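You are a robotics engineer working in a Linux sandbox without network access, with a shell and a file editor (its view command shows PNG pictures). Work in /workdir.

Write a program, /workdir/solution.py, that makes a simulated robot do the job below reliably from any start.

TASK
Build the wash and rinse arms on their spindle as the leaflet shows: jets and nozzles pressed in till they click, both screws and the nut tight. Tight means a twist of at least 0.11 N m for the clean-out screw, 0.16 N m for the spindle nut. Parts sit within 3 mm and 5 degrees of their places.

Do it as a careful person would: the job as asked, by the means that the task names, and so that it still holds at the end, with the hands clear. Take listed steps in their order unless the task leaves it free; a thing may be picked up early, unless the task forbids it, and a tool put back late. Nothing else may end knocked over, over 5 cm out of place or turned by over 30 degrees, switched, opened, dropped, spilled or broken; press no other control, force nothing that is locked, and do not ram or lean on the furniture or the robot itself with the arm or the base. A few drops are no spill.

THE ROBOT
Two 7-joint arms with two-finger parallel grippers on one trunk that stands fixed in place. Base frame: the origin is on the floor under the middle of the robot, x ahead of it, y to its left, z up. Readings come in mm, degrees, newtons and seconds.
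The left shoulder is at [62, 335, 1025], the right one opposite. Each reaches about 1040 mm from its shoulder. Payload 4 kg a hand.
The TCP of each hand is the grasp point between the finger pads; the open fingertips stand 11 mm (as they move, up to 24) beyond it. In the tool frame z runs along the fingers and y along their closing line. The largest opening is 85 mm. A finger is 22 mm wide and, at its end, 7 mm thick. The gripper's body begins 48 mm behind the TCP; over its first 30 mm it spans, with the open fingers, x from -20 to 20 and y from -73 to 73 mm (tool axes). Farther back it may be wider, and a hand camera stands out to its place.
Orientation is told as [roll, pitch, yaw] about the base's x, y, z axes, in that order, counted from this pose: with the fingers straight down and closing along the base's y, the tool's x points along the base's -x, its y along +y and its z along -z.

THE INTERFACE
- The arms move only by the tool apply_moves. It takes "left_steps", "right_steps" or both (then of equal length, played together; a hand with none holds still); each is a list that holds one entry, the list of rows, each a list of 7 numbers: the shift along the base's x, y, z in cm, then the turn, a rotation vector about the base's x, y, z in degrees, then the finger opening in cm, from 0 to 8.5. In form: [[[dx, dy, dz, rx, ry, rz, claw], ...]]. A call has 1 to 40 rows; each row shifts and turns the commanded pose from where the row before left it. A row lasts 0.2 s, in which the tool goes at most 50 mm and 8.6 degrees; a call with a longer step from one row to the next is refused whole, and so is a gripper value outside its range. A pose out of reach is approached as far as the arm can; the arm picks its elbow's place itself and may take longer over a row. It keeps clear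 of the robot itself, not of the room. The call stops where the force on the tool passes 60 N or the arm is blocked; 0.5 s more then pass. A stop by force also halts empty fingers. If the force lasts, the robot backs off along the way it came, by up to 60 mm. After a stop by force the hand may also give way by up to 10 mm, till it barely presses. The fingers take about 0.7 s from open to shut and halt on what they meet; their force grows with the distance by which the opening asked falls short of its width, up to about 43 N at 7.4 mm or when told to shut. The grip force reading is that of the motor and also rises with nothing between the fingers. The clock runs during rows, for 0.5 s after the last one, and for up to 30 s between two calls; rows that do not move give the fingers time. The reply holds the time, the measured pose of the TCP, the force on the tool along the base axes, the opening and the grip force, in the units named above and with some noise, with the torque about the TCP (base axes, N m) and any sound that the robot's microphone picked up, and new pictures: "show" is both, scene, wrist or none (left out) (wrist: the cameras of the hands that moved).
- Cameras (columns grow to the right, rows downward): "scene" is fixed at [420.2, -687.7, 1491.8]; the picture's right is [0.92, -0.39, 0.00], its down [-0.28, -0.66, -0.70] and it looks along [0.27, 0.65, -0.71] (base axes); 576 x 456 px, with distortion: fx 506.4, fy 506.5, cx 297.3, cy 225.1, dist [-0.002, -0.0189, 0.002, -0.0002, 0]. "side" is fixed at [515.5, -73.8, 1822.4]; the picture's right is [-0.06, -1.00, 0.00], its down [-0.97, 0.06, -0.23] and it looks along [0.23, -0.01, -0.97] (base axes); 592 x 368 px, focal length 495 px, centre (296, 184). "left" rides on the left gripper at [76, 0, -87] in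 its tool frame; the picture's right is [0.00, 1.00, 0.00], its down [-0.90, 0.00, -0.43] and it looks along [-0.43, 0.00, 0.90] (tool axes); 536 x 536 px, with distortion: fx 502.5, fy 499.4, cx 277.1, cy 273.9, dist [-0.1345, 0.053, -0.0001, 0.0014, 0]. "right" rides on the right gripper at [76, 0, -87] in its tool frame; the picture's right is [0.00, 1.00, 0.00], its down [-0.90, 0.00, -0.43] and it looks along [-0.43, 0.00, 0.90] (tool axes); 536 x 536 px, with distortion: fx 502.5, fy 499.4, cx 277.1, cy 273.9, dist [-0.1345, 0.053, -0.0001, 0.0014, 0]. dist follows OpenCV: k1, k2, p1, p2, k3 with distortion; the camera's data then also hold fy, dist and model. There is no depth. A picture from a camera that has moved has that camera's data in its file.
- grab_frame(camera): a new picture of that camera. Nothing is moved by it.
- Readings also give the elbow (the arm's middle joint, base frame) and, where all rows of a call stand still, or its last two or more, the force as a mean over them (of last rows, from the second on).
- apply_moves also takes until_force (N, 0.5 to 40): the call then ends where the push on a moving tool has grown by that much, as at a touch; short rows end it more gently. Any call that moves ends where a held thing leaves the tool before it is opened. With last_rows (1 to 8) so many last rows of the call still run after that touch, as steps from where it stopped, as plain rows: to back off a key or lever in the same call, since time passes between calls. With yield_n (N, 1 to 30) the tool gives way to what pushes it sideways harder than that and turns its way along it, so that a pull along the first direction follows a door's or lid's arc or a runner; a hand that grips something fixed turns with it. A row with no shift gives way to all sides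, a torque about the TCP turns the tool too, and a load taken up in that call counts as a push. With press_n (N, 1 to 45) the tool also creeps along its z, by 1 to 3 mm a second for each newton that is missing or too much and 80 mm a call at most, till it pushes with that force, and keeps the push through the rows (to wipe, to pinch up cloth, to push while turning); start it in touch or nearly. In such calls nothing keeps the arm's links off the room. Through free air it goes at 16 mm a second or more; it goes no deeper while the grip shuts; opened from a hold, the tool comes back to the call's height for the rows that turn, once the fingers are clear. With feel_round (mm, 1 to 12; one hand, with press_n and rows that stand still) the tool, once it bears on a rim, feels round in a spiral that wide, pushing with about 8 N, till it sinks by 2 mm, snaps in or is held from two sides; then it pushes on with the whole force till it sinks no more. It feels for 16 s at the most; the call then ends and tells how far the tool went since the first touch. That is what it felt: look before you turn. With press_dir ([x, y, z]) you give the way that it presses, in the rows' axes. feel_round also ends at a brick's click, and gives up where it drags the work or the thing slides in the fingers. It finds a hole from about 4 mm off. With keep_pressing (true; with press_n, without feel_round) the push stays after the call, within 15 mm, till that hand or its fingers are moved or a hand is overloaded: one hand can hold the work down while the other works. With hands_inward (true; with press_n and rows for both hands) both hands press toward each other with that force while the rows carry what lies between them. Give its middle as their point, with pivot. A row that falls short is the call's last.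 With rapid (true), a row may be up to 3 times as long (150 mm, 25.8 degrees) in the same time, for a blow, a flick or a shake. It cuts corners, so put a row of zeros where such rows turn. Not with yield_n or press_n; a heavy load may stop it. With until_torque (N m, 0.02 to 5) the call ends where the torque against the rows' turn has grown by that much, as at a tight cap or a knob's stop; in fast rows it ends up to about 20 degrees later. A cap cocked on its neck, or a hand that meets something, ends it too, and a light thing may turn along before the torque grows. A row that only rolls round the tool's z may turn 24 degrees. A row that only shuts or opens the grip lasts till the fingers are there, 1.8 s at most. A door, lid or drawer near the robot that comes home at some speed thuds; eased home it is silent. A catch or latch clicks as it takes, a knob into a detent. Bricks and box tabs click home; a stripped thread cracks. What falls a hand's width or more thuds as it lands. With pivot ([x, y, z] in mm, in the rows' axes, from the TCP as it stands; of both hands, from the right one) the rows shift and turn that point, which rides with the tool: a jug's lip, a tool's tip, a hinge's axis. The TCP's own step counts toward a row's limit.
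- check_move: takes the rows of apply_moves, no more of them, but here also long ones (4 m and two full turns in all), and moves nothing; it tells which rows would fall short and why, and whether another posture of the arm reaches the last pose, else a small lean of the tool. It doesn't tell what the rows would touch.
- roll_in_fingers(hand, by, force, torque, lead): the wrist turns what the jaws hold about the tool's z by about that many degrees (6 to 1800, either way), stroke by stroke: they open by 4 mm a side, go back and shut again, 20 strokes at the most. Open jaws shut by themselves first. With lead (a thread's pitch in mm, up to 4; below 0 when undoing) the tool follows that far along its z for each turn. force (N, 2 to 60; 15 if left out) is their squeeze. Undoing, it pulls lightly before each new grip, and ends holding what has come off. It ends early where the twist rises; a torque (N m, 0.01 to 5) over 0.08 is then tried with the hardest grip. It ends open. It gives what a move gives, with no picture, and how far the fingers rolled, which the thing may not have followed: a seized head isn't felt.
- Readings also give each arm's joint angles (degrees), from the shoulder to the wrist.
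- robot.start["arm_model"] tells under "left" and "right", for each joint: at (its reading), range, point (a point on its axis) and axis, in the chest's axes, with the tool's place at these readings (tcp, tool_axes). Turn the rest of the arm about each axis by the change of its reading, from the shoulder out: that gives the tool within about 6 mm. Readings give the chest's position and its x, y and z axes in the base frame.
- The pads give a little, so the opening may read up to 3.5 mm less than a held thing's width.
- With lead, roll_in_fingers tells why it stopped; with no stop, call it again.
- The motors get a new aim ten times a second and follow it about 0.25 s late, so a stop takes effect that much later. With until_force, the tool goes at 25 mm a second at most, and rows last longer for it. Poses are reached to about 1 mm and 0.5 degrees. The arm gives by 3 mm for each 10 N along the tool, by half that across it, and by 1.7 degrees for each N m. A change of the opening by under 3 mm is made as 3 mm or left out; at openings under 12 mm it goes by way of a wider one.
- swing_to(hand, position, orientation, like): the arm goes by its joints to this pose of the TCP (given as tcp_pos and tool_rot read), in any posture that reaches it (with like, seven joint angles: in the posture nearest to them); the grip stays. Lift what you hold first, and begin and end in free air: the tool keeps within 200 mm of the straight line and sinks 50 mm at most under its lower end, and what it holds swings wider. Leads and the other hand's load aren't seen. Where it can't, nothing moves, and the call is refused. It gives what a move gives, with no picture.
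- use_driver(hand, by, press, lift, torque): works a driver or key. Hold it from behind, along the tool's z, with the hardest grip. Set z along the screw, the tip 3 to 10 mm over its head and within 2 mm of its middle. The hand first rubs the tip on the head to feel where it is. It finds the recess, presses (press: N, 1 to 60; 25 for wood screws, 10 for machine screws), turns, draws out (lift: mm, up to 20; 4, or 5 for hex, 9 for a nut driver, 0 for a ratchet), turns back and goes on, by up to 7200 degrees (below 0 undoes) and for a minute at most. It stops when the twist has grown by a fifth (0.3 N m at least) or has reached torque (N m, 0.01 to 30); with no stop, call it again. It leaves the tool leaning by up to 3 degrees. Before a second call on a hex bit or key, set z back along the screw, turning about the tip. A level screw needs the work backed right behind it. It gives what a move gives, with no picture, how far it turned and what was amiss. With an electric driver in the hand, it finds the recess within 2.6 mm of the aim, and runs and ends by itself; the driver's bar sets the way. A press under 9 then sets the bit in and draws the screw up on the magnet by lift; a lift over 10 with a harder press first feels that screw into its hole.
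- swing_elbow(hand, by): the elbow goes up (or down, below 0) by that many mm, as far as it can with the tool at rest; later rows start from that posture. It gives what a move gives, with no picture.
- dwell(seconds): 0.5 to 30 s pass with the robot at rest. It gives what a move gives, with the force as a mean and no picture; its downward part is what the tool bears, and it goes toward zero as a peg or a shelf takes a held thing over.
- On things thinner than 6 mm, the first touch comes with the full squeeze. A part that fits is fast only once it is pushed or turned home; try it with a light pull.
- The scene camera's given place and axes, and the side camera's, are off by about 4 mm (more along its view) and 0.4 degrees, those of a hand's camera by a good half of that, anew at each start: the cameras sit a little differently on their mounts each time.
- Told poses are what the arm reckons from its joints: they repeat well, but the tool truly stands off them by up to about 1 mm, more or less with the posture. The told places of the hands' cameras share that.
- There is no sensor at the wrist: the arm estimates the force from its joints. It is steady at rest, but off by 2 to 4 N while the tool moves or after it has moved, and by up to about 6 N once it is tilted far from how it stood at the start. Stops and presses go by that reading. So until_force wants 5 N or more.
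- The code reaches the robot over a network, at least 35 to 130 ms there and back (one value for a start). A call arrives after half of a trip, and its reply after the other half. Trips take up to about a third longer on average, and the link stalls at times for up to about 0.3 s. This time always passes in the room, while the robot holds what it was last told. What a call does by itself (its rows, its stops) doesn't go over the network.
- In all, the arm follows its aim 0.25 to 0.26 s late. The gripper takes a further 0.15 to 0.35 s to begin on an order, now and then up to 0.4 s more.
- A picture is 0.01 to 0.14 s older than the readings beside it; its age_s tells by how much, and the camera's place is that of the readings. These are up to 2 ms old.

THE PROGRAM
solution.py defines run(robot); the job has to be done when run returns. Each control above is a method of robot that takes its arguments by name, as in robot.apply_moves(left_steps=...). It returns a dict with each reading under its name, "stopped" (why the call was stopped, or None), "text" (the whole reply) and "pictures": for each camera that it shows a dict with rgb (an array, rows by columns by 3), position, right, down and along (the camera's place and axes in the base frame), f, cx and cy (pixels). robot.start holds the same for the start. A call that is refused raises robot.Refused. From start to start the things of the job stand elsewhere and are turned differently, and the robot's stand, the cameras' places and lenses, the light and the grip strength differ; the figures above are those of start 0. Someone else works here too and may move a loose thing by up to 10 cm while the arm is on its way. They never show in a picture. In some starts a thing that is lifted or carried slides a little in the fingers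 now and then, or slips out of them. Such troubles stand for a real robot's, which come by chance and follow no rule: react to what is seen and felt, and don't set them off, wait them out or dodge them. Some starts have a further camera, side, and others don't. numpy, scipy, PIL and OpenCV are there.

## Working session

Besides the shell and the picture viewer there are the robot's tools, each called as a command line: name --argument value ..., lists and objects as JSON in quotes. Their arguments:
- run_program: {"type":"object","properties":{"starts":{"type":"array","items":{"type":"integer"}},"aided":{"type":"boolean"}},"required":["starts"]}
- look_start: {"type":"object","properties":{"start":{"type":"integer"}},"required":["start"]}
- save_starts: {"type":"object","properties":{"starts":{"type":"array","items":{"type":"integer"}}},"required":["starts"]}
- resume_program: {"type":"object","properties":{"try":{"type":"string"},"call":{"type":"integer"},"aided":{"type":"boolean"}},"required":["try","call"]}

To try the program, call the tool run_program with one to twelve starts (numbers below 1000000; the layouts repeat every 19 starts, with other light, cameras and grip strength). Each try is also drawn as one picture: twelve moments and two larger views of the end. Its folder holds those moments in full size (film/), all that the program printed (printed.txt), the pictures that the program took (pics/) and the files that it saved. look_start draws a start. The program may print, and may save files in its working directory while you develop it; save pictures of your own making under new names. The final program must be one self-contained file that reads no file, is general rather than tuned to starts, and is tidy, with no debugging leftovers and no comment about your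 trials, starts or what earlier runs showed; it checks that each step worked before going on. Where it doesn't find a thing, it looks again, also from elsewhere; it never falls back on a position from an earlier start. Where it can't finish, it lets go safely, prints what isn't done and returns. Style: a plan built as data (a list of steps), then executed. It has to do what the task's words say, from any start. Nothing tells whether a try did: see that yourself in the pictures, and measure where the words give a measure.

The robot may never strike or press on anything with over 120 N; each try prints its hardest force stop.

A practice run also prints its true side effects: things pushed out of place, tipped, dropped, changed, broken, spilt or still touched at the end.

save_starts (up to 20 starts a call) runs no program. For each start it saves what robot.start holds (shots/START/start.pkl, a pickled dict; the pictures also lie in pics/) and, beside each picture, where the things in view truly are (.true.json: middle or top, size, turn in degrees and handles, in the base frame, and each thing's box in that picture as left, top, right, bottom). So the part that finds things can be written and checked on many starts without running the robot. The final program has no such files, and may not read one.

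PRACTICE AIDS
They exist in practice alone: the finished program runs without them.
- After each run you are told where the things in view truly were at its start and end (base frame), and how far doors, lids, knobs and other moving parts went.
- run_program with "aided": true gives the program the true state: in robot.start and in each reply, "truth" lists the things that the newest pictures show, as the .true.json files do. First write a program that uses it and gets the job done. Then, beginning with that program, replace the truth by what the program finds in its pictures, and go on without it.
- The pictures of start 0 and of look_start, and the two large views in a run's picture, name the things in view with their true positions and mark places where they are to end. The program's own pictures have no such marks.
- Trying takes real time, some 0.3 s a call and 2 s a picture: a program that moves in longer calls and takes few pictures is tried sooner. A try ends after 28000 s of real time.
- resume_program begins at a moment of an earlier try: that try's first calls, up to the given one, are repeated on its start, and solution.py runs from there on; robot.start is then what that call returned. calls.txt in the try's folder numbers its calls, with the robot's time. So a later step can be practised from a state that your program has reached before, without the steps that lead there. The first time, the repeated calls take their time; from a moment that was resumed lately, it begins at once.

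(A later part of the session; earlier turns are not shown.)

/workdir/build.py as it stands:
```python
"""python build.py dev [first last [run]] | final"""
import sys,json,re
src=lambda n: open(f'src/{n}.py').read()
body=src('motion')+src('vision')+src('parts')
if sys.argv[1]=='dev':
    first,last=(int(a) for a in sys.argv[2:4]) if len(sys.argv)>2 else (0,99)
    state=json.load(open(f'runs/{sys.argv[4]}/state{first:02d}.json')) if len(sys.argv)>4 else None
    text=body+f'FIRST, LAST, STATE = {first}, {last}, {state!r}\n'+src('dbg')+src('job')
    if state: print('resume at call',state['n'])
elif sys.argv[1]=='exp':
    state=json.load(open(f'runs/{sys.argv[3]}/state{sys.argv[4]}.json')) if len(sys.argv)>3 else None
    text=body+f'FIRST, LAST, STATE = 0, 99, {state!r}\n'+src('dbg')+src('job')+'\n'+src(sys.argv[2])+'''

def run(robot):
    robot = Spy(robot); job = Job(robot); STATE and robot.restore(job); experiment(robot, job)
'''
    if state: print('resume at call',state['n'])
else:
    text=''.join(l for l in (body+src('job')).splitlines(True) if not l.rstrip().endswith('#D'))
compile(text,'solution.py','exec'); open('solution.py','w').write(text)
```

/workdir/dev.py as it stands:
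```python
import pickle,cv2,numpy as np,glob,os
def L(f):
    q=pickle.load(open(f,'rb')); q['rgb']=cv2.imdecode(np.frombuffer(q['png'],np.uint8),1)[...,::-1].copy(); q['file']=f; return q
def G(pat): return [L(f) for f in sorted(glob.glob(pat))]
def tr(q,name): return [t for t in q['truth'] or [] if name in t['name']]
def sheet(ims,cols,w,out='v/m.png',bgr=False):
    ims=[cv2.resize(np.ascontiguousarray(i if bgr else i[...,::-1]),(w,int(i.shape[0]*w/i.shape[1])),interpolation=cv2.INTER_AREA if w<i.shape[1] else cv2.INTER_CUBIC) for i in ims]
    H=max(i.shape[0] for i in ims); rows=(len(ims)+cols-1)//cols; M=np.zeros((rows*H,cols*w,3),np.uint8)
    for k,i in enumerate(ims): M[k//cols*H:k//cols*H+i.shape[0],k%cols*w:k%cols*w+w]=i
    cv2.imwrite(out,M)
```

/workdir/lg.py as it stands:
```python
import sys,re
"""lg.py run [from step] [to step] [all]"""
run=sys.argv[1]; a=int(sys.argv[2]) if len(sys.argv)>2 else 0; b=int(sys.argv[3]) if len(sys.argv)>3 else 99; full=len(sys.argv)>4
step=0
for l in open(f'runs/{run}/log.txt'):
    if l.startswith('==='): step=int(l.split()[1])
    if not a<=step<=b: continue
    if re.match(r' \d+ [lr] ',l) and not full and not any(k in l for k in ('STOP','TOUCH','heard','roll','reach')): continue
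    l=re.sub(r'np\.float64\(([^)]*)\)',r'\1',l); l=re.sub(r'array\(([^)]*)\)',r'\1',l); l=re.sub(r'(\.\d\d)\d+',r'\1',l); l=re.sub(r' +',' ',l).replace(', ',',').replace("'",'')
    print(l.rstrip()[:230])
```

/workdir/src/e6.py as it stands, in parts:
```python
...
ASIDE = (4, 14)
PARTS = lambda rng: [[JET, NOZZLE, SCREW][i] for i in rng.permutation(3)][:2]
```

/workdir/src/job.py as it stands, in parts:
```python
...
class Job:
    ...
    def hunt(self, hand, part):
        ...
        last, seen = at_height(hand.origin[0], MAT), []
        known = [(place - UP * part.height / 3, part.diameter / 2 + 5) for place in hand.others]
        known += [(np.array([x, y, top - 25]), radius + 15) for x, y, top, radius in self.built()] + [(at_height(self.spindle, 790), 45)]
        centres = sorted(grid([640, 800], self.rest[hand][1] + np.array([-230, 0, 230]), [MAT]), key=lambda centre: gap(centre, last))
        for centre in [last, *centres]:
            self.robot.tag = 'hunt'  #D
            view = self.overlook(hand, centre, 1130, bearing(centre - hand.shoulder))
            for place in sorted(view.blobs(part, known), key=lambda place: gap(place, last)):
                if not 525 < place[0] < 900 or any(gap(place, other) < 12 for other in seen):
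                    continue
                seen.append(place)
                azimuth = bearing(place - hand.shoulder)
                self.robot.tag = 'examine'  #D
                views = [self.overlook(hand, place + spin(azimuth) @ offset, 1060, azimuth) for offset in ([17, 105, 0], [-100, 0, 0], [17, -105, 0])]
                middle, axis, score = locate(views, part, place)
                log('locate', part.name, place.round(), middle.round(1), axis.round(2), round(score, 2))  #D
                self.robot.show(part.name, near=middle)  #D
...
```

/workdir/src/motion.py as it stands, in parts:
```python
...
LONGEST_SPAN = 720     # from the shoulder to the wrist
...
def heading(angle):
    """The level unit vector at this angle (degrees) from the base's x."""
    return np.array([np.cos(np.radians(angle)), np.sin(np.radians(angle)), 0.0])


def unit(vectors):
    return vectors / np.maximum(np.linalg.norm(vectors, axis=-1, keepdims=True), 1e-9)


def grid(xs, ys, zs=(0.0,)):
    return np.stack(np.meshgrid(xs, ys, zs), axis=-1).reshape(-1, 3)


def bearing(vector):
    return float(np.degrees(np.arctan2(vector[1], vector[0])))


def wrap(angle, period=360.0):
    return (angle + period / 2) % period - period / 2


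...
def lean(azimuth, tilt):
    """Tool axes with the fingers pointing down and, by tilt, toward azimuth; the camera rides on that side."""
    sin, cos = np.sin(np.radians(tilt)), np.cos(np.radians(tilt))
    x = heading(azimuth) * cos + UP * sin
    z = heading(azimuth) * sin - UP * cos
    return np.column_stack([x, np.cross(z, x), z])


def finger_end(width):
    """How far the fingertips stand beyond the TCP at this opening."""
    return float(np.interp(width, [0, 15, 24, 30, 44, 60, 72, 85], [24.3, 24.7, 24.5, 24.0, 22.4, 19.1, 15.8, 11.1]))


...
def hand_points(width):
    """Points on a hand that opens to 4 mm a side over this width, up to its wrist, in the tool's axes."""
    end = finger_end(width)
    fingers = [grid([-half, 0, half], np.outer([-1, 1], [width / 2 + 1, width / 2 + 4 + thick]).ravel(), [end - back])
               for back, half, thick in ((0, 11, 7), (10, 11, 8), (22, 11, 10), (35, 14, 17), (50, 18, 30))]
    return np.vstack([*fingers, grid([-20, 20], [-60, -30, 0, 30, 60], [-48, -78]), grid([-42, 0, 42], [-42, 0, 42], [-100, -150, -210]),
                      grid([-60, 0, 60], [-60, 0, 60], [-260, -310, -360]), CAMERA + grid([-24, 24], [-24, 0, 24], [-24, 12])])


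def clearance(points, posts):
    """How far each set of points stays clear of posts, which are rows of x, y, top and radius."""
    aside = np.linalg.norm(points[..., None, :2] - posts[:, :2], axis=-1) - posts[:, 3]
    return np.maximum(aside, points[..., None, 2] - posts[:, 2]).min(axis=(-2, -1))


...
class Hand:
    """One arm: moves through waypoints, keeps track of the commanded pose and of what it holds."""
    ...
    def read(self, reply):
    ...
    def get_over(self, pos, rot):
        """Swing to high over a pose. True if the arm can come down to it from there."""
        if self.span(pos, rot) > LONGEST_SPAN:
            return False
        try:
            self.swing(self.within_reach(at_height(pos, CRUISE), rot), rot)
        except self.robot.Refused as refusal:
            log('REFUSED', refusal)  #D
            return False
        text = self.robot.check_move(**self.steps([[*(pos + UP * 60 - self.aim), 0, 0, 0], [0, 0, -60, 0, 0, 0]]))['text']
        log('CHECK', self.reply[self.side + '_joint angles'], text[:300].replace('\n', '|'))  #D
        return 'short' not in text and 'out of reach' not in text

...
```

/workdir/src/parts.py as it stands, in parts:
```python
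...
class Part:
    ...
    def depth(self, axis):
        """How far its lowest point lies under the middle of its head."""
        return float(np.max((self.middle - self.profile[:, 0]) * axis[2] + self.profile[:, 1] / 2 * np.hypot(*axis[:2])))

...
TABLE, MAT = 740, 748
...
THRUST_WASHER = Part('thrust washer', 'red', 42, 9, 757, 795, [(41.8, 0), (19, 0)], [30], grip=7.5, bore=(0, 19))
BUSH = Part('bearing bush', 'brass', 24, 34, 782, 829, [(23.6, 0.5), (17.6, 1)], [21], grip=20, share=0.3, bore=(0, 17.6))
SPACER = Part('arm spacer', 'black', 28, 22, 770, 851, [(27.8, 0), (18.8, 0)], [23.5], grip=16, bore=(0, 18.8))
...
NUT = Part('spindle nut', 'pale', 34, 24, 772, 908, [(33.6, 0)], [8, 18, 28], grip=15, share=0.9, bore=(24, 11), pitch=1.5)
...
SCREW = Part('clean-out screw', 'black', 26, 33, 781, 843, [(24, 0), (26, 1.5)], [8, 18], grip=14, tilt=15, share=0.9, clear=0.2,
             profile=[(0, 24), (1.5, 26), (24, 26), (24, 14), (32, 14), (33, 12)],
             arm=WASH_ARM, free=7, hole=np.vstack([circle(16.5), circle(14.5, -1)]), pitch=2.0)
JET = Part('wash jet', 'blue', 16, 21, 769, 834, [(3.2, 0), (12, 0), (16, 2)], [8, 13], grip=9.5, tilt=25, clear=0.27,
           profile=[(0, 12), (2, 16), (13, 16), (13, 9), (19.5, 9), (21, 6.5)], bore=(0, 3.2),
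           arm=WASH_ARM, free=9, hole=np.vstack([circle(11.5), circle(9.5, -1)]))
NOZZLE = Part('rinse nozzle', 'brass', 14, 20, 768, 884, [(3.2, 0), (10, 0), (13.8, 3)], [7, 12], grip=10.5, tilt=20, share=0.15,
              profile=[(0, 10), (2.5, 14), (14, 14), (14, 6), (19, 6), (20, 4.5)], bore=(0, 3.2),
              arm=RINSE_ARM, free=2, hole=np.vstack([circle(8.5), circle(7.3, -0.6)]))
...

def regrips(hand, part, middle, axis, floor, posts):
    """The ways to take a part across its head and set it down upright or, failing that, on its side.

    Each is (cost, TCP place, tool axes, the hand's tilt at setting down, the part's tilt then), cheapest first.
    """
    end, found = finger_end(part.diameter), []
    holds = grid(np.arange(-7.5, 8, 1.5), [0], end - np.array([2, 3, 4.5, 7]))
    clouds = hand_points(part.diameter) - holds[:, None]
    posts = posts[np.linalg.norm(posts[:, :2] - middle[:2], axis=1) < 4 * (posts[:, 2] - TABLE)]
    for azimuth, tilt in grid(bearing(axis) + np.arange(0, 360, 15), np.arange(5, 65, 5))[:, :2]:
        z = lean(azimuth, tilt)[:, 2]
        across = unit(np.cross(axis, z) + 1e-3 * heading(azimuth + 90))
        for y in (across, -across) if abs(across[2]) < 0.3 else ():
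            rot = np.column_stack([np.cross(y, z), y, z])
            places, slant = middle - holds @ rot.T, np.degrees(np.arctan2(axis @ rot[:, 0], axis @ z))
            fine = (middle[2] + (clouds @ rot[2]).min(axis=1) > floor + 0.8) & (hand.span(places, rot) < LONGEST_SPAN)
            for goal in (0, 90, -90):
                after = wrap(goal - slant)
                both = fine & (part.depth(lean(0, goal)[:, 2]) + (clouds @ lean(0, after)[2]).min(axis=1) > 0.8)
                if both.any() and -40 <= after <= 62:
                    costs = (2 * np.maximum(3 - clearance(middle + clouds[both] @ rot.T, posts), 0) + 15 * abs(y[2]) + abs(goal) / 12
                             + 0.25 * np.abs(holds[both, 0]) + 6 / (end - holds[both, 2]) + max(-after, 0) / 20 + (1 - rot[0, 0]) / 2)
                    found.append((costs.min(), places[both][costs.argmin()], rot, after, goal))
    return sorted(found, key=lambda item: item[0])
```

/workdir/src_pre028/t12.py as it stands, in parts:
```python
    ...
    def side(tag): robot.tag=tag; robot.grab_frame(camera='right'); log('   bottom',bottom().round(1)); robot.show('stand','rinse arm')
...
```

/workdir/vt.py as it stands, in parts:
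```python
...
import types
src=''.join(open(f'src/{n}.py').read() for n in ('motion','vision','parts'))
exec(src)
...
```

run_program --starts '[210,211,212,213]' --aided true

```text
start 210: the program ran to its end; ended at 390 s after 215 calls; force stops 0; side effects: none; picture: runs/028_start210/film.png
truly, at the start (base frame, mm): spindle stand middle [752.0, -86.0, 820.0], turned -55.0 degrees; thrust washer middle [613.0, 324.0, 752.0], turned -81.0 degrees; bearing bush middle [622.0, 267.0, 765.0], turned -81.0 degrees; wash arm middle [783.0, 237.0, 764.0], turned -81.0 degrees; arm spacer middle [631.0, 213.0, 759.0], turned -81.0 degrees; rinse arm middle [710.0, 226.0, 760.0], turned -81.0 degrees; top washer middle [639.0, 160.0, 752.0], turned -81.0 degrees; clean-out screw middle [790.0, -420.0, 765.0], turned -90.0 degrees; clean-out screw middle [725.0, -420.0, 765.0], turned -90.0 degrees; wash jet middle [790.0, -265.0, 759.0], turned -90.0 degrees; wash jet middle [790.0, -315.0, 759.0], turned -90.0 degrees; wash jet middle [790.0, -365.0, 759.0], turned -90.0 degrees; wash jet middle [725.0, -265.0, 759.0], turned -90.0 degrees; wash jet middle [725.0, -315.0, 759.0], turned -90.0 degrees; wash jet middle [725.0, -365.0, 759.0], turned -90.0 degrees; rinse nozzle middle [660.0, -265.0, 758.0], turned -90.0 degrees
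truly, at the end (base frame, mm): spindle stand middle [752.0, -86.0, 820.0], turned -55.0 degrees; thrust washer middle [613.0, 324.0, 752.0], turned -81.0 degrees; bearing bush middle [622.0, 267.0, 765.0], turned -81.0 degrees; wash arm middle [783.0, 237.0, 764.0], turned -81.0 degrees; arm spacer middle [631.0, 213.0, 759.0], turned -81.0 degrees; rinse arm middle [710.0, 226.0, 760.0], turned -81.0 degrees; top washer middle [639.0, 160.0, 752.0], turned -81.0 degrees; clean-out screw middle [790.0, -420.0, 765.0], turned -92.0 degrees; clean-out screw middle [724.0, -420.0, 765.0], turned 124.0 degrees; wash jet middle [790.0, -265.0, 759.0], turned -90.0 degrees; wash jet middle [790.0, -315.0, 759.0], turned -90.0 degrees; wash jet middle [790.0, -365.0, 759.0], turned -90.0 degrees; wash jet middle [725.0, -265.0, 759.0], turned -90.0 degrees; wash jet middle [725.0, -315.0, 759.0], turned -22.0 degrees; wash jet middle [725.0, -365.0, 759.0], turned -90.0 degrees; rinse nozzle middle [660.0, -265.0, 758.0], turned -90.0 degrees
recovered clean-out screw 98
recovered wash jet 72

start 211: the program ran to its end; ended at 418 s after 245 calls; force stops 0; side effects: none; picture: runs/028_start211/film.png
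truly, at the start (base frame, mm): spindle stand middle [712.0, -83.0, 820.0], turned -56.0 degrees; thrust washer middle [653.0, 344.0, 752.0], turned -92.0 degrees; bearing bush middle [651.0, 286.0, 765.0], turned -92.0 degrees; wash arm middle [803.0, 226.0, 764.0], turned -92.0 degrees; arm spacer middle [649.0, 232.0, 759.0], turned -92.0 degrees; rinse arm middle [729.0, 229.0, 760.0], turned -92.0 degrees; top washer middle [647.0, 178.0, 752.0], turned -92.0 degrees; clean-out screw middle [790.0, -420.0, 765.0], turned -90.0 degrees; clean-out screw middle [725.0, -420.0, 765.0], turned -90.0 degrees; wash jet middle [790.0, -265.0, 759.0], turned -90.0 degrees; wash jet middle [790.0, -315.0, 759.0], turned -90.0 degrees; wash jet middle [790.0, -365.0, 759.0], turned -90.0 degrees; wash jet middle [725.0, -265.0, 759.0], turned -90.0 degrees; wash jet middle [725.0, -315.0, 759.0], turned -90.0 degrees; wash jet middle [725.0, -365.0, 759.0], turned -90.0 degrees; rinse nozzle middle [660.0, -265.0, 758.0], turned -90.0 degrees
truly, at the end (base frame, mm): spindle stand middle [712.0, -83.0, 820.0], turned -56.0 degrees; thrust washer middle [653.0, 344.0, 752.0], turned -92.0 degrees; bearing bush middle [651.0, 286.0, 765.0], turned -92.0 degrees; wash arm middle [803.0, 226.0, 764.0], turned -92.0 degrees; arm spacer middle [649.0, 232.0, 759.0], turned -92.0 degrees; rinse arm middle [729.0, 229.0, 760.0], turned -92.0 degrees; top washer middle [647.0, 178.0, 752.0], turned -92.0 degrees; clean-out screw middle [907.0, -395.0, 753.0], turned -174.0 degrees; clean-out screw middle [725.0, -420.0, 765.0], turned -90.0 degrees; wash jet middle [790.0, -265.0, 759.0], turned -90.0 degrees; wash jet middle [790.0, -315.0, 759.0], turned -90.0 degrees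; wash jet middle [790.0, -365.0, 759.0], turned -90.0 degrees; wash jet middle [725.0, -265.0, 759.0], turned -90.0 degrees; wash jet middle [725.0, -315.0, 759.0], turned -90.0 degrees; wash jet middle [725.0, -365.0, 759.0], turned -90.0 degrees; rinse nozzle middle [660.0, -265.0, 758.0], turned -90.0 degrees
FAILED clean-out screw the clean-out screw is not to be found

start 212: the program ran to its end; ended at 473 s after 270 calls; force stops 0; side effects: wash arms end on the floor; picture: runs/028_start212/film.png
truly, at the start (base frame, mm): spindle stand middle [729.0, -85.0, 820.0], turned -83.0 degrees; thrust washer middle [658.0, 345.0, 752.0], turned -90.0 degrees; bearing bush middle [657.0, 287.0, 765.0], turned -90.0 degrees; wash arm middle [811.0, 232.0, 764.0], turned -90.0 degrees; arm spacer middle [657.0, 233.0, 759.0], turned -90.0 degrees; rinse arm middle [737.0, 233.0, 760.0], turned -90.0 degrees; top washer middle [657.0, 179.0, 752.0], turned -90.0 degrees; clean-out screw middle [790.0, -420.0, 765.0], turned -90.0 degrees; clean-out screw middle [725.0, -420.0, 765.0], turned -90.0 degrees; wash jet middle [790.0, -265.0, 759.0], turned -90.0 degrees; wash jet middle [790.0, -315.0, 759.0], turned -90.0 degrees; wash jet middle [790.0, -365.0, 759.0], turned -90.0 degrees; wash jet middle [725.0, -265.0, 759.0], turned -90.0 degrees; wash jet middle [725.0, -315.0, 759.0], turned -90.0 degrees; wash jet middle [725.0, -365.0, 759.0], turned -90.0 degrees; rinse nozzle middle [660.0, -265.0, 758.0], turned -90.0 degrees
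truly, at the end (base frame, mm): spindle stand middle [729.0, -85.0, 820.0], turned -83.0 degrees; thrust washer middle [658.0, 345.0, 752.0], turned -90.0 degrees; bearing bush middle [657.0, 287.0, 765.0], turned -90.0 degrees; wash arm middle [811.0, 232.0, 764.0], turned -90.0 degrees; arm spacer middle [657.0, 233.0, 759.0], turned -90.0 degrees; rinse arm middle [737.0, 233.0, 760.0], turned -90.0 degrees; top washer middle [657.0, 179.0, 752.0], turned -90.0 degrees; clean-out screw middle [790.0, -420.0, 765.0], turned -90.0 degrees; clean-out screw middle [424.0, -296.0, 17.0], turned 81.0 degrees; wash jet middle [790.0, -265.0, 759.0], turned -90.0 degrees; wash jet middle [790.0, -315.0, 759.0], turned -90.0 degrees; wash jet middle [790.0, -365.0, 759.0], turned -90.0 degrees; wash jet middle [725.0, -265.0, 759.0], turned -90.0 degrees; wash jet middle [725.0, -315.0, 759.0], turned -90.0 degrees; wash jet middle [725.0, -365.0, 759.0], turned -90.0 degrees; rinse nozzle middle [660.0, -265.0, 758.0], turned -90.0 degrees
FAILED clean-out screw the clean-out screw is not to be found

start 213: the program ran to its end; ended at 228 s after 144 calls; force stops 0; side effects: none; picture: runs/028_start213/film.png
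truly, at the start (base frame, mm): spindle stand middle [709.0, -49.0, 820.0], turned -106.0 degrees; thrust washer middle [635.0, 357.0, 752.0], turned -79.0 degrees; bearing bush middle [646.0, 300.0, 765.0], turned -79.0 degrees; wash arm middle [807.0, 276.0, 764.0], turned -79.0 degrees; arm spacer middle [656.0, 247.0, 759.0], turned -79.0 degrees; rinse arm middle [735.0, 262.0, 760.0], turned -79.0 degrees; top washer middle [666.0, 194.0, 752.0], turned -79.0 degrees; clean-out screw middle [790.0, -420.0, 765.0], turned -90.0 degrees; clean-out screw middle [725.0, -420.0, 765.0], turned -90.0 degrees; wash jet middle [790.0, -265.0, 759.0], turned -90.0 degrees; wash jet middle [790.0, -315.0, 759.0], turned -90.0 degrees; wash jet middle [790.0, -365.0, 759.0], turned -90.0 degrees; wash jet middle [725.0, -265.0, 759.0], turned -90.0 degrees; wash jet middle [725.0, -315.0, 759.0], turned -90.0 degrees; wash jet middle [725.0, -365.0, 759.0], turned -90.0 degrees; rinse nozzle middle [660.0, -265.0, 758.0], turned -90.0 degrees
truly, at the end (base frame, mm): spindle stand middle [709.0, -49.0, 820.0], turned -106.0 degrees; thrust washer middle [635.0, 357.0, 752.0], turned -79.0 degrees; bearing bush middle [646.0, 300.0, 765.0], turned -79.0 degrees; wash arm middle [807.0, 276.0, 764.0], turned -79.0 degrees; arm spacer middle [656.0, 247.0, 759.0], turned -79.0 degrees; rinse arm middle [735.0, 262.0, 760.0], turned -79.0 degrees; top washer middle [666.0, 194.0, 752.0], turned -79.0 degrees; clean-out screw middle [790.0, -420.0, 765.0], turned -90.0 degrees; clean-out screw middle [726.0, -420.0, 765.0], turned -32.0 degrees; wash jet middle [790.0, -265.0, 759.0], turned -90.0 degrees; wash jet middle [790.0, -315.0, 759.0], turned -90.0 degrees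; wash jet middle [790.0, -365.0, 759.0], turned -90.0 degrees; wash jet middle [725.0, -265.0, 759.0], turned -90.0 degrees; wash jet middle [744.0, -353.0, 758.0], turned -20.0 degrees; wash jet middle [725.0, -365.0, 759.0], turned -90.0 degrees; rinse nozzle middle [660.0, -265.0, 758.0], turned -90.0 degrees
recovered clean-out screw 45
FAILED wash jet the wash jet lies where the fingers cannot take it
```

```bash
cd /workdir && python lg.py 028_start210 0 0 all | grep -v "^ [0-9]* r [0-9]* \[" | cut -c1-330 | sed -n 1,70p
```

```text
 1 r swin {position: [600.0,-345.0,1030.0],orientation: [0.0,35.0,180.0]} [600.0,-344.9,1030.4] [0.0,34.9,179.9] F[0.8,1.1,-1.0] Tz-0.03 w85.2 t8.2/6
calib [[1.28 2.06 0.97]
 [0.73 2.25 1.1 ]] 0.67
 6 l swin {position: [590.0,245.0,1050.0],orientation: [0.0,35.0,180.0]} [589.8,244.6,1049.9] [0.1,35.0,-180.0] F[0.0,-1.8,1.1] Tz0.14 w85.2 t19.1/16
 7 l 1 [615.4,245.4,1030.4] [0.1,35.0,-179.9] F[1.7,-2.1,1.7] Tz0.2 w85.2 t19.9/17
 9 l 1 [590.0,245.2,1050.8] [0.1,35.2,180.0] F[0.8,-1.5,-0.4] Tz0.16 w85.2 t20.9/19
calib [[ 0.57 0.07 -1.51]
 [ 0.39 -0.46 -1.36]] 0.69
stand [([752.92,-85.21,786. ],-54.90,0.49)]
=== 0 clean-out screw call 12
find clean-out screw [([725.6,-419.3],0,0.46),([790.3,-419.0],0,0.45)]
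near [ 724.99 -420.47 781. ] 0.0 0.3 1.0
 TRUE clean-out screw [725.0,-420.0,765.0] -90.0 0 [748.0,781.0]
 18 r 5 {until_force: 9} [727.6,-420.7,793.3] [0.0,15.0,-179.9] F[-0.8,-1.9,-0.7] Tz0.28 w36.4 t32.9/32
held clean-out screw shift [ 0.86 -0.23 0. ] 0.33 [ 725.8 -420.7 826.2]
 TRUE clean-out screw [725.0,-421.0,810.0] -90.0 0 [794.0,827.0]
DROP clean-out screw 45 [ 725. -420. 781.]
locate clean-out screw [ 895. -679. 759.] [ 884.7 -677. 777.3] [ 0.41 0.06 -0.91] 0.16
 TRUE clean-out screw [790.0,-420.0,765.0] -91.0 0 [748.0,781.0]
locate clean-out screw [ 897. -551. 759.] [ 909. -550.9 779.9] [ 0.47 0.22 -0.85] 0.25
 TRUE clean-out screw [790.0,-420.0,765.0] -91.0 0 [748.0,781.0]
locate clean-out screw [ 786. -678. 759.] [ 784.7 -690.7 752.2] [ 0.36 0.27 -0.89] 0.15
 TRUE clean-out screw [608.0,-662.0,753.0] 45.0 90 [739.0,767.0]
locate clean-out screw [ 606. -660. 759.] [ 609.9 -664.5 751.3] [-0.71 0.69 0.14] 0.42
 TRUE clean-out screw [608.0,-662.0,753.0] 45.0 90 [739.0,767.0]
ways 202 [ 580. -345. 740.] [(8.5,-45,5,5,-90),(8.5,-45,10,10,-90),(8.5,-45,15,15,-90),(8.5,-45,20,20,-90),(8.5,-45,25,25,-90),(8.5,-45,30,30,-90)]
 61 r swin {position: [608.9,-663.4,990.0],orientation: [0.0,5.0,135.5]} [608.8,-663.8,989.6] [-0.3,5.0,135.7] F[1.0,-0.4,-1.1] Tz0.04 w85.2 t101.8/115
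CHECK [-31.0,45.8,-0.1,47.8,1.0,81.4,-13.5] every row is in reach
hold [ 0. -0. 17.3]
 65 r 8 {until_force: 9} [608.8,-662.6,770.1] [0.2,4.8,135.3] F[-0.4,-1.0,-1.3] Tz0.1 w34.0 t106.9/119
 TRUE clean-out screw [607.0,-663.0,798.0] 45.0 90 [784.0,812.0]
REFUSED it found no way there; nothing moved
 70 r swin {position: [581.9,-343.9,990.0],orientation: [0.0,5.0,30.0]} [581.7,-343.6,990.1] [-0.1,4.9,30.1] F[-1.6,0.7,-2.2] Tz0.07 w25.6 t117.9/131
CHECK [33.3,51.1,78.3,70.5,-45.3,95.5,-115.2] every row is in reach
 73 r 11 {until_force: 5} [582.1,-343.7,770.9] [0.1,5.0,30.1] F[-1.4,1.1,0.2] Tz0.07 w25.6 t122.7/136 TOUCH
 74 r 4 {until_force: 5} [582.1,-343.7,770.9] [0.1,5.0,30.1] F[-1.4,1.1,0.3] Tz0.07 w25.6 t124.2/138 TOUCH
set down 30 5.0 -90 4.80
 78 r swin {position: [600.0,-345.0,1030.0],orientation: [0.0,35.0,180.0]} [599.8,-344.7,1030.2] [-0.3,35.0,179.7] F[-0.1,1.1,-0.7] Tz-0.13 w36.0 t135.0/145
locate clean-out screw [ 579. -344. 759.] [ 580.6 -344.1 752.4] [ 0.86 0.51 -0.09] 0.42
 TRUE clean-out screw [584.0,-343.0,753.0] -60.0 90 [739.0,767.0]
ways 264 [ 570. -295. 740.] [(1.7,30,35,55,0),(1.7,30,30,60,0),(2.0,30,45,45,0),(2.1,30,40,50,0),(3.0,30,60,-30,0),(3.2,30,55,-35,0)]
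 89 r swin {position: [572.0,-349.1,990.0],orientation: [0.0,-35.0,30.5]} [571.8,-348.7,989.8] [0.0,-35.3,30.6] F[-0.5,-1.5,-0.5] Tz0.16 w85.2 t157.6/169
CHECK [30.8,27.0,67.3,111.1,-69.1,60.8,-80.3] every row is in reach
hold [ 0. -0. 17.3]
 93 r 8 {until_force: 9} [572.0,-349.6,767.0] [-0.1,-34.8,30.4] F[-0.3,0.7,-1.2] Tz0.09 w33.6 t162.8/173
 TRUE clean-out screw [584.0,-342.0,798.0] -60.0 90 [784.0,812.0]
REFUSED it found no way there; nothing moved
 98 r swin {position: [557.9,-302.0,990.0],orientation: [-0.0,55.0,-150.0]} [558.1,-302.4,990.0] [0.0,54.8,-150.0] F[1.0,-1.3,-0.1] Tz0.18 w25.9 t176.5/190
CHECK [-62.5,27.5,-56.6,127.9,72.4,-15.4,-29.6] every row is in reach
 101 r 11 {until_force: 5} [557.9,-301.0,770.9] [-0.3,55.1,-150.3] F[0.1,-0.9,0.6] Tz0.34 w25.9 t181.4/197 TOUCH
 102 r 3 {until_force: 5} [557.9,-300.8,770.8] [-0.1,55.3,-150.0] F[0.2,-0.7,0.7] Tz0.25 w25.9 t182.8/198 TOUCH
set down 30 55.0 0 4.40
 106 r swin {position: [600.0,-345.0,1030.0],orientation: [0.0,35.0,180.0]} [600.5,-345.0,1030.5] [-0.1,35.0,180.0] F[-0.2,0.5,-0.8] Tz-0.11 w36.4 t191.1/205
locate clean-out screw [ 557. -297. 759.] [ 569.5 -293.6 759.5] [-0.08 0.04 -1. ] 0.51
 TRUE clean-out screw [570.0,-294.0,757.0] 124.0 0 [740.0,773.0]
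near [ 570.33 -294.43 773. ] 0.0 0.36 1.0
 TRUE clean-out screw [570.0,-294.0,757.0] 124.0 0 [740.0,773.0]
 118 r 5 {until_force: 9} [573.6,-294.2,785.2] [0.0,15.1,180.0] F[-1.0,-0.8,-1.7] Tz0.04 w36.0 t212.6/233
held clean-out screw shift [ 0.08 -0.56 0. ] 0.4 [ 569.8 -294.9 818.3]
 TRUE clean-out screw [569.0,-295.0,802.0] 124.0 0 [785.0,818.0]
RECOVERED clean-out screw 98 197
 123 r 10 {until_force: 8} [728.3,-420.1,794.2] [0.0,14.9,-179.9] F[0.0,-0.8,-1.7] Tz0.17 w25.6 t221.8/243
```

```bash
cd /workdir && python lg.py 028_start213 1 1 | cut -c1-260 | head -50; grep -m3 CHECK runs/028_start210/log.txt; grep -h "REFUSED" runs/028_start21*/log.txt | sort | uniq -c | head; grep -h "RECOVERED\|FAILED" runs/028_start21*/log.txt
```

```text
=== 1 wash jet call 72
find wash jet [([722.7,-314.2],0,0.57),([722.7,-264.5],0,0.56),([722.9,-364.0],0,0.55),([787.3,-314.2],0,0.53),([787.3,-264.4],0,0.52),([787.5,-363.9],0,0.51)]
near [ 723.3 -314.55 769. ] 0.0 0.53 1.0
 TRUE wash jet [725.0,-315.0,759.0] -90.0 0 [748.0,769.0]
held wash jet shift [0.1 0. 0. ] 0.52 [ 723.2 -314. 813.3]
 TRUE wash jet [725.0,-315.0,804.0] -90.0 0 [793.0,814.0]
DROP wash jet 63 [ 723. -315. 769.]
locate wash jet [ 742. -352. 754.] [ 742.1 -351.7 754.3] [-0. 0.03 1. ] 0.47
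 TRUE wash jet [744.0,-353.0,758.0] -20.0 180 [748.0,769.0]
ways 0 [ 580. -345. 740.] []
TROUBLE the wash jet lies where the fingers cannot take it
locate wash jet [ 742. -352. 754.] [ 742. -351.4 754.2] [0. 0. 1.] 0.48
 TRUE wash jet [744.0,-353.0,758.0] -20.0 180 [748.0,769.0]
ways 0 [ 580. -345. 740.] []
TROUBLE the wash jet lies where the fingers cannot take it
locate wash jet [ 742. -352. 754.] [ 741.7 -351.4 754.8] [0. 0. 1.] 0.47
 TRUE wash jet [744.0,-353.0,758.0] -20.0 180 [748.0,769.0]
ways 0 [ 580. -345. 740.] []
TROUBLE the wash jet lies where the fingers cannot take it
locate wash jet [ 743. -351. 754.] [ 742.1 -351.6 754.3] [0. 0. 1.] 0.48
 TRUE wash jet [744.0,-353.0,758.0] -20.0 180 [748.0,769.0]
ways 0 [ 580. -345. 740.] []
TROUBLE the wash jet lies where the fingers cannot take it
locate wash jet [ 743. -352. 754.] [ 742. -351.5 754.5] [0. 0. 1.] 0.48
 TRUE wash jet [744.0,-353.0,758.0] -20.0 180 [748.0,769.0]
ways 0 [ 580. -345. 740.] []
TROUBLE the wash jet lies where the fingers cannot take it
locate wash jet [ 743. -352. 754.] [ 742. -351.4 754.2] [0. 0. 1.] 0.48
 TRUE wash jet [744.0,-353.0,758.0] -20.0 180 [748.0,769.0]
ways 0 [ 580. -345. 740.] []
TROUBLE the wash jet lies where the fingers cannot take it
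FAILED wash jet the wash jet lies where the fingers cannot take it
CHECK [-31.0, 45.8, -0.1, 47.8, 1.0, 81.4, -13.5] every row is in reach
CHECK [33.3, 51.1, 78.3, 70.5, -45.3, 95.5, -115.2] every row is in reach
CHECK [30.8, 27.0, 67.3, 111.1, -69.1, 60.8, -80.3] every row is in reach
      3 REFUSED it found no way there; nothing moved
RECOVERED clean-out screw 98 197
RECOVERED wash jet 72 136
FAILED clean-out screw the clean-out screw is not to be found
FAILED clean-out screw the clean-out screw is not to be found
RECOVERED clean-out screw 45 85
FAILED wash jet the wash jet lies where the fingers cannot take it
```

```bash
cd /workdir && cat > ed.py <<'E'
def sub(path, old, new):
    s=open(path).read(); assert s.count(old)==1, (path, old[:60], s.count(old)); open(path,'w').write(s.replace(old,new))
def between(path, a, b, new):
    s=open(path).read(); i=s.index(a); j=s.index(b,i) if b else len(s); open(path,'w').write(s[:i]+new+s[j:])
M,W,P,J,D=(f'src/{n}.py' for n in ('motion','vision','parts','job','dbg'))
E
python - <<'E'
from ed import *
between(P,'def regrips',None,'''def regrips(hand, part, middle, axis, floor, posts):
    """The ways to take a part across its head and set it down upright or, failing that, on its side.

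    Each is (cost, TCP place, tool axes, the hand's tilt at setting down, the part's tilt then), cheapest first.
    """
    end, found = finger_end(part.diameter), []
    holds = grid(np.arange(-9, 10, 1.5), [0], end - np.array([-2, 0, 1.5, 3, 4.5, 7]))
    clouds = hand_points(part.diameter) - holds[:, None]
    head = np.linspace(-1, 1, 9) * (part.middle - part.profile[part.profile[:, 1] == part.diameter, 0].min())
    posts = posts[np.linalg.norm(posts[:, :2] - middle[:2], axis=1) < 4 * (posts[:, 2] - TABLE) + 200 * (posts[:, 2] > 800)]
    for azimuth, tilt in grid(bearing(axis) + np.arange(0, 360, 15), np.arange(5, 65, 5))[:, :2]:
        z = lean(azimuth, tilt)[:, 2]
        across = unit(np.cross(axis, z) + 1e-3 * heading(azimuth + 90))
        for y in (across, -across) if abs(across[2]) < 0.3 else ():
            rot = np.column_stack([np.cross(y, z), y, z])
            places, slant = middle - holds @ rot.T, np.degrees(np.arctan2(axis @ rot[:, 0], axis @ z))
            touch = holds[:, None] + np.outer(head, axis @ rot)
            bite = np.clip(np.minimum(11 - np.abs(touch[..., 0]), end - touch[..., 2]), 0, 6).mean(axis=1)
            fine = (bite > 1.2) & (middle[2] + (clouds @ rot[2]).min(axis=1) > floor + 0.8) & (hand.span(places, rot) < LONGEST_SPAN)
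            for goal in (0, 90, -90, 115, -115):
                after = wrap(goal - slant)
                both = fine & (part.depth(lean(0, goal)[:, 2]) + (clouds @ lean(0, after)[2]).min(axis=1) > 0.8)
                if both.any() and -40 <= after <= 62:
                    costs = (2 * np.maximum(3 - clearance(middle + clouds[both] @ rot.T, posts), 0) + 8 / bite[both] + 15 * abs(y[2])
                             + abs(goal) / 12 + max(-after, 0) / 20 + (1 - rot[0, 0]) / 2)
                    found.append((costs.min(), places[both][costs.argmin()], rot, after, goal))
    return sorted(found, key=lambda item: item[0])

''')
sub(M,"        return 'short' not in text and 'out of reach' not in text","        return 'every row is in reach' in text")
sub(J,"525 < place[0] < 900","525 < place[0] < 940")
E
cat > x.py <<'E'
from vt import *
import time
class H: 
    shoulder=np.array([62,-335,1025.])
    span=Hand.span
def log(*a): pass
posts=np.array([[720,-75,908,30.],[725,-365,769,8],[725,-315,756,11]])
for part in (JET,NOZZLE,SCREW,BUSH,SPACER,NUT,THRUST_WASHER):
  for name,axis in (('down',[0,0,1.]),('out',[1,0,0.]),('in',[-1,0,0.]),('side',[0,1,0.]),('tilt',[0.35,0.35,-0.87])):
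    axis=unit(np.array(axis)); mid=np.array([755,-345,748+part.depth(axis)]); t=time.time()
    ways=regrips(H(),part,mid,axis,748,posts)
    print(part.name,name,len(ways),round(time.time()-t,1),[(round(float(w[0]),1), round(bearing(w[2][:, 2])), round(np.degrees(np.arccos(-w[2][2, 2]))*np.sign(w[2][2,0])), round(w[3]), w[4], ((mid-w[1])@w[2]-[0,0,finger_end(part.diameter)]).round(1)[::2].tolist()) for w in ways[:2]])
E
python x.py
```

```text
wash jet down 224 0.3 [(11.9, 135, -5, 60, -115, [-4.5, -4.5]), (11.9, -135, -5, 60, -115, [-4.5, -4.5])]
wash jet out 271 0.2 [(5.6, 0, -30, 60, 0, [1.5, -1.5]), (5.7, 0, -40, 50, 0, [3.0, -1.5])]
wash jet in 285 0.2 [(9.3, 0, 5, 5, -90, [0.0, -4.5]), (9.3, 0, 10, 10, -90, [0.0, -4.5])]
wash jet side 253 0.2 [(9.8, 90, 5, 5, 90, [-0.0, -4.5]), (9.8, -90, 5, 5, -90, [-0.0, -4.5])]
wash jet tilt 192 0.3 [(1.8, 45, 30, 0, 0, [-4.5, -7.0]), (1.8, 45, 35, 5, 0, [-4.5, -7.0])]
rinse nozzle down 224 0.3 [(11.9, 135, -5, 60, -115, [-4.5, -4.5]), (11.9, -135, -5, 60, -115, [-4.5, -4.5])]
rinse nozzle out 227 0.2 [(9.3, 0, 5, 5, 90, [-0.0, -4.5]), (9.4, 0, 10, 10, 90, [-1.5, -4.5])]
rinse nozzle in 245 0.2 [(9.3, 0, 5, 5, -90, [-0.0, -4.5]), (9.4, 0, 10, 10, -90, [-1.5, -4.5])]
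rinse nozzle side 216 0.2 [(9.8, 90, 5, 5, 90, [0.0, -4.5]), (9.8, -90, 5, 5, -90, [0.0, -4.5])]
rinse nozzle tilt 178 0.2 [(1.8, 45, 30, 0, 0, [-4.5, -7.0]), (1.9, 45, 35, 5, 0, [-4.5, -7.0])]
clean-out screw down 325 0.5 [(10.6, 60, -45, 45, -90, [1.5, -4.5]), (10.6, -60, -45, 45, -90, [1.5, -4.5])]
clean-out screw out 304 0.3 [(2.9, 0, -30, 60, 0, [0.0, -7.0]), (2.9, 0, -35, 55, 0, [0.0, -7.0])]
clean-out screw in 318 0.3 [(9.5, 0, 25, 25, -90, [1.5, -7.0]), (9.5, 0, 20, 20, -90, [1.5, -7.0])]
clean-out screw side 285 0.3 [(4.3, 90, -30, 60, 0, [3.0, -4.5]), (6.3, 90, -35, 55, 0, [7.5, -7.0])]
clean-out screw tilt 203 0.3 [(2.2, 45, 30, 0, 0, [-4.5, -7.0]), (2.2, 45, 35, 5, 0, [-4.5, -7.0])]
bearing bush down 325 0.5 [(11.3, -90, -30, 60, -90, [-0.0, -3.0]), (11.4, 75, -30, 60, -90, [-0.0, -3.0])]
bearing bush out 283 0.2 [(4.2, 0, -30, 60, 0, [1.5, -7.0]), (4.3, 0, -35, 55, 0, [1.5, -7.0])]
bearing bush in 293 0.2 [(10.5, 0, 20, 20, -90, [1.5, -7.0]), (10.6, 0, 15, 15, -90, [4.5, -7.0])]
bearing bush side 259 0.2 [(8.1, 90, -30, 60, 0, [3.0, -4.5]), (11.0, -90, 20, 20, -90, [1.5, -7.0])]
bearing bush tilt 202 0.3 [(2.4, 45, 30, 0, 0, [-4.5, -7.0]), (2.4, 45, 35, 5, 0, [-4.5, -7.0])]
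arm spacer down 325 0.4 [(10.5, 60, -45, 45, -90, [3.0, -4.5]), (10.5, 45, -45, 45, -90, [3.0, -4.5])]
arm spacer out 312 0.3 [(4.0, 0, -30, 60, 0, [-1.5, -3.0]), (4.4, 0, -40, 50, 0, [-1.5, -4.5])]
arm spacer in 332 0.3 [(9.4, 0, 35, 35, -90, [1.5, -7.0]), (9.4, 0, 30, 30, -90, [1.5, -7.0])]
arm spacer side 295 0.3 [(10.0, -90, 25, 25, -90, [3.0, -7.0]), (10.0, -90, 20, 20, -90, [3.0, -7.0])]
arm spacer tilt 201 0.3 [(2.2, 45, 30, 0, 0, [-4.5, -7.0]), (2.2, 45, 35, 5, 0, [-4.5, -7.0])]
spindle nut down 327 0.5 [(10.0, 75, -45, 45, -90, [3.0, -7.0]), (10.0, 75, -40, 50, -90, [3.0, -7.0])]
spindle nut out 318 0.3 [(3.2, 0, -30, 60, 0, [-4.5, -4.5]), (3.5, 0, -35, 55, 0, [-1.5, -4.5])]
spindle nut in 338 0.3 [(9.6, 0, 35, 35, -90, [1.5, -7.0]), (9.6, 0, 30, 30, -90, [1.5, -7.0])]
spindle nut side 297 0.3 [(10.1, -90, 30, 30, -90, [4.5, -7.0]), (10.2, -90, 25, 25, -90, [4.5, -7.0])]
spindle nut tilt 205 0.3 [(2.3, 45, 30, 0, 0, [-4.5, -7.0]), (2.3, 45, 35, 5, 0, [-4.5, -7.0])]
thrust washer down 307 0.3 [(12.0, 15, -45, 45, -90, [9.0, -3.0]), (12.1, 15, -40, 50, -90, [9.0, -3.0])]
thrust washer out 313 0.3 [(6.4, 0, -40, 50, 0, [-7.5, -1.5]), (6.8, 0, -35, 55, 0, [-9.0, -3.0])]
thrust washer in 338 0.3 [(8.8, 0, 5, 5, -90, [-0.0, -7.0]), (8.8, 0, 10, 10, -90, [0.0, -7.0])]
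thrust washer side 295 0.3 [(9.4, 90, 15, 15, 90, [-3.0, -7.0]), (9.4, 90, 10, 10, 90, [-3.0, -7.0])]
thrust washer tilt 206 0.2 [(3.0, 45, 30, 0, 0, [1.5, -3.0]), (3.6, 45, -30, 0, 0, [-1.5, -3.0])]
```

```bash
cd /workdir && python - <<'E'
from ed import *
between(P,'    end, found = finger_end(part.diameter), []',None,'''    end, points, found = finger_end(part.diameter), hand_points(part.diameter), []
    holds = grid(np.arange(-9, 9.1, 0.5), [0], end - np.arange(-2, 7.1, 0.5))
    head = np.linspace(-1, 1, 9) * (part.middle - part.profile[part.profile[:, 1] == part.diameter, 0].min())
    posts = posts[(np.linalg.norm(posts[:, :2] - middle[:2], axis=1) < 4 * (posts[:, 2] - TABLE)) | (posts[:, 2] > 800)]

    def above(rot, height):
        """For which holds the hand stays off a floor this far under the middle of the head."""
        return height + (points @ rot[2]).min() - holds @ rot[2] > 0.6

    for azimuth, tilt in grid(bearing(axis) + np.arange(0, 360, 15), np.arange(5, 65, 5))[:, :2]:
        z = lean(azimuth, tilt)[:, 2]
        across = unit(np.cross(axis, z) + 1e-3 * heading(azimuth + 90))
        for y in (across, -across) if abs(across[2]) < 0.3 else ():
            rot = np.column_stack([np.cross(y, z), y, z])
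            places, slant = middle - holds @ rot.T, np.degrees(np.arctan2(axis @ rot[:, 0], axis @ z))
            touch = holds[:, None] + np.outer(head, axis @ rot)
            bite = np.clip(np.minimum(11 - np.abs(touch[..., 0]), end - touch[..., 2]), 0, 6).mean(axis=1)
            fine = (bite > 1.2) & above(rot, middle[2] - floor) & (hand.span(places, rot) < LONGEST_SPAN)
            for goal in (0, 90, -90, 115, -115):
                after = wrap(goal - slant)
                picks = np.flatnonzero(fine & above(lean(0, after), part.depth(lean(0, goal)[:, 2])))
                if len(picks) and -40 <= after <= 62:
                    picks = picks[np.argsort(-bite[picks])][::len(picks) // 16 + 1]
                    costs = (2 * np.maximum(3 - clearance(places[picks, None] + points @ rot.T, posts), 0) + 8 / bite[picks]
                             + 15 * abs(y[2]) + abs(goal) / 9 + max(-after, 0) / 20 + (1 - rot[0, 0]) / 2)
                    found.append((costs.min(), places[picks[costs.argmin()]], rot, after, goal))
    return sorted(found, key=lambda item: item[0])

''')
sub(M,"((0, 11, 7), (10, 11, 8),","((0, 10, 7), (1.5, 11, 7), (10, 11, 8),")
E
sed -i 's/for part in (JET,NOZZLE,SCREW,BUSH,SPACER,NUT,THRUST_WASHER)/for part in (JET,NOZZLE,SCREW)/' x.py; python x.py; sed -i 's/^posts=.*/posts=np.array([[720,-75,908,30.]])/; s/755,-345/580,-345/; s/(JET,NOZZLE,SCREW)/(JET,NOZZLE)/' x.py; python x.py
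```

```text
wash jet down 260 0.3 [(14.8, 135, -5, 60, -115, [-4.5, -5.5]), (14.8, -135, -5, 60, -115, [-4.0, -5.5])]
wash jet out 289 0.2 [(3.3, 0, -30, 60, 0, [1.5, -3.5]), (3.5, 0, -35, 55, 0, [2.5, -3.5])]
wash jet in 301 0.2 [(11.4, 0, 5, 5, -90, [0.0, -6.5]), (11.5, 0, 10, 10, -90, [-1.5, -6.0])]
wash jet side 269 0.2 [(8.0, 90, -30, 60, 0, [3.0, -3.0]), (11.9, 90, 5, 5, 90, [-0.0, -6.5])]
wash jet tilt 197 0.2 [(1.8, 45, 30, 0, 0, [3.0, -7.0]), (1.8, 45, 35, 5, 0, [2.0, -7.0])]
rinse nozzle down 249 0.3 [(14.7, 135, -5, 60, -115, [-4.5, -6.0]), (14.7, -135, -5, 60, -115, [-4.5, -6.0])]
rinse nozzle out 267 0.2 [(4.7, 0, -30, 60, 0, [1.0, -2.0]), (4.7, 0, -35, 55, 0, [2.0, -2.0])]
rinse nozzle in 277 0.2 [(11.5, 0, 5, 5, -90, [0.5, -5.5]), (11.7, 0, 10, 10, -90, [-2.0, -5.0])]
rinse nozzle side 246 0.2 [(8.0, 90, -30, 60, 0, [1.5, -2.0]), (12.0, 90, 5, 5, 90, [0.5, -5.5])]
rinse nozzle tilt 191 0.2 [(1.8, 45, 30, 0, 0, [-1.0, -7.0]), (1.9, 45, 35, 5, 0, [-2.5, -7.0])]
clean-out screw down 325 0.4 [(12.7, -60, -45, 45, -90, [0.5, -7.0]), (12.7, 60, -30, 60, -90, [-0.0, -7.0])]
clean-out screw out 314 0.2 [(2.8, 0, -35, 55, 0, [-1.5, -7.0]), (2.8, 0, -30, 60, 0, [-2.0, -7.0])]
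clean-out screw in 332 0.2 [(11.9, 0, 30, 30, -90, [2.0, -7.0]), (12.0, 0, 35, 35, -90, [1.5, -7.0])]
clean-out screw side 297 0.2 [(4.2, 90, -30, 60, 0, [7.0, -7.0]), (5.9, 90, -35, 55, 0, [6.0, -5.0])]
clean-out screw tilt 204 0.2 [(2.2, 45, 30, 0, 0, [1.0, -7.0]), (2.2, 45, 35, 5, 0, [-0.5, -7.0])]
wash jet down 458 0.3 [(14.7, 180, -5, 60, -115, [-4.5, -5.5]), (14.7, 165, -5, 60, -115, [-4.5, -5.5])]
wash jet out 417 0.2 [(3.3, 0, -30, 60, 0, [1.5, -3.5]), (3.5, 0, -45, 45, 0, [4.0, -4.0])]
wash jet in 419 0.2 [(2.5, 180, -30, 60, 0, [1.5, -3.5]), (2.7, 180, -35, 55, 0, [2.5, -3.5])]
wash jet side 430 0.2 [(2.9, 90, -30, 60, 0, [1.5, -3.5]), (3.1, 90, -35, 55, 0, [2.5, -3.5])]
wash jet tilt 390 0.2 [(1.8, 45, 30, 0, 0, [3.0, -7.0]), (1.8, 45, 35, 5, 0, [2.0, -7.0])]
rinse nozzle down 440 0.3 [(14.5, 180, -30, 60, -90, [-3.5, -1.0]), (14.6, 165, -30, 60, -90, [-3.5, -1.0])]
rinse nozzle out 371 0.2 [(4.7, 0, -45, 45, 0, [3.0, -2.0]), (4.7, 0, -40, 50, 0, [2.5, -2.0])]
rinse nozzle in 373 0.2 [(3.9, 180, -30, 60, 0, [1.0, -2.0]), (3.9, 180, -35, 55, 0, [2.0, -2.0])]
rinse nozzle side 384 0.2 [(4.3, 90, -30, 60, 0, [1.0, -2.0]), (4.3, 90, -45, 45, 0, [3.0, -2.0])]
rinse nozzle tilt 376 0.2 [(1.8, 45, 30, 0, 0, [-1.0, -7.0]), (1.9, 45, 35, 5, 0, [-2.5, -7.0])]
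```

```bash
cd /workdir && python - <<'E'
from ed import *
sub(P,"            fine = (bite > 1.2) & above(rot, middle[2] - floor) & (hand.span(places, rot) < LONGEST_SPAN)","            fine = (bite > 1.2) & (rot[2, 0] > -0.66) & above(rot, middle[2] - floor) & (hand.span(places, rot) < LONGEST_SPAN)")
sub('src/e6.py',"PARTS = lambda rng: [[JET, NOZZLE, SCREW][i] for i in rng.permutation(3)][:2]","PARTS = lambda rng: [[JET, NOZZLE, NOZZLE, JET][i] for i in rng.permutation(4)][:3]")
E
python build.py exp e6
```

```text
(no output)
```

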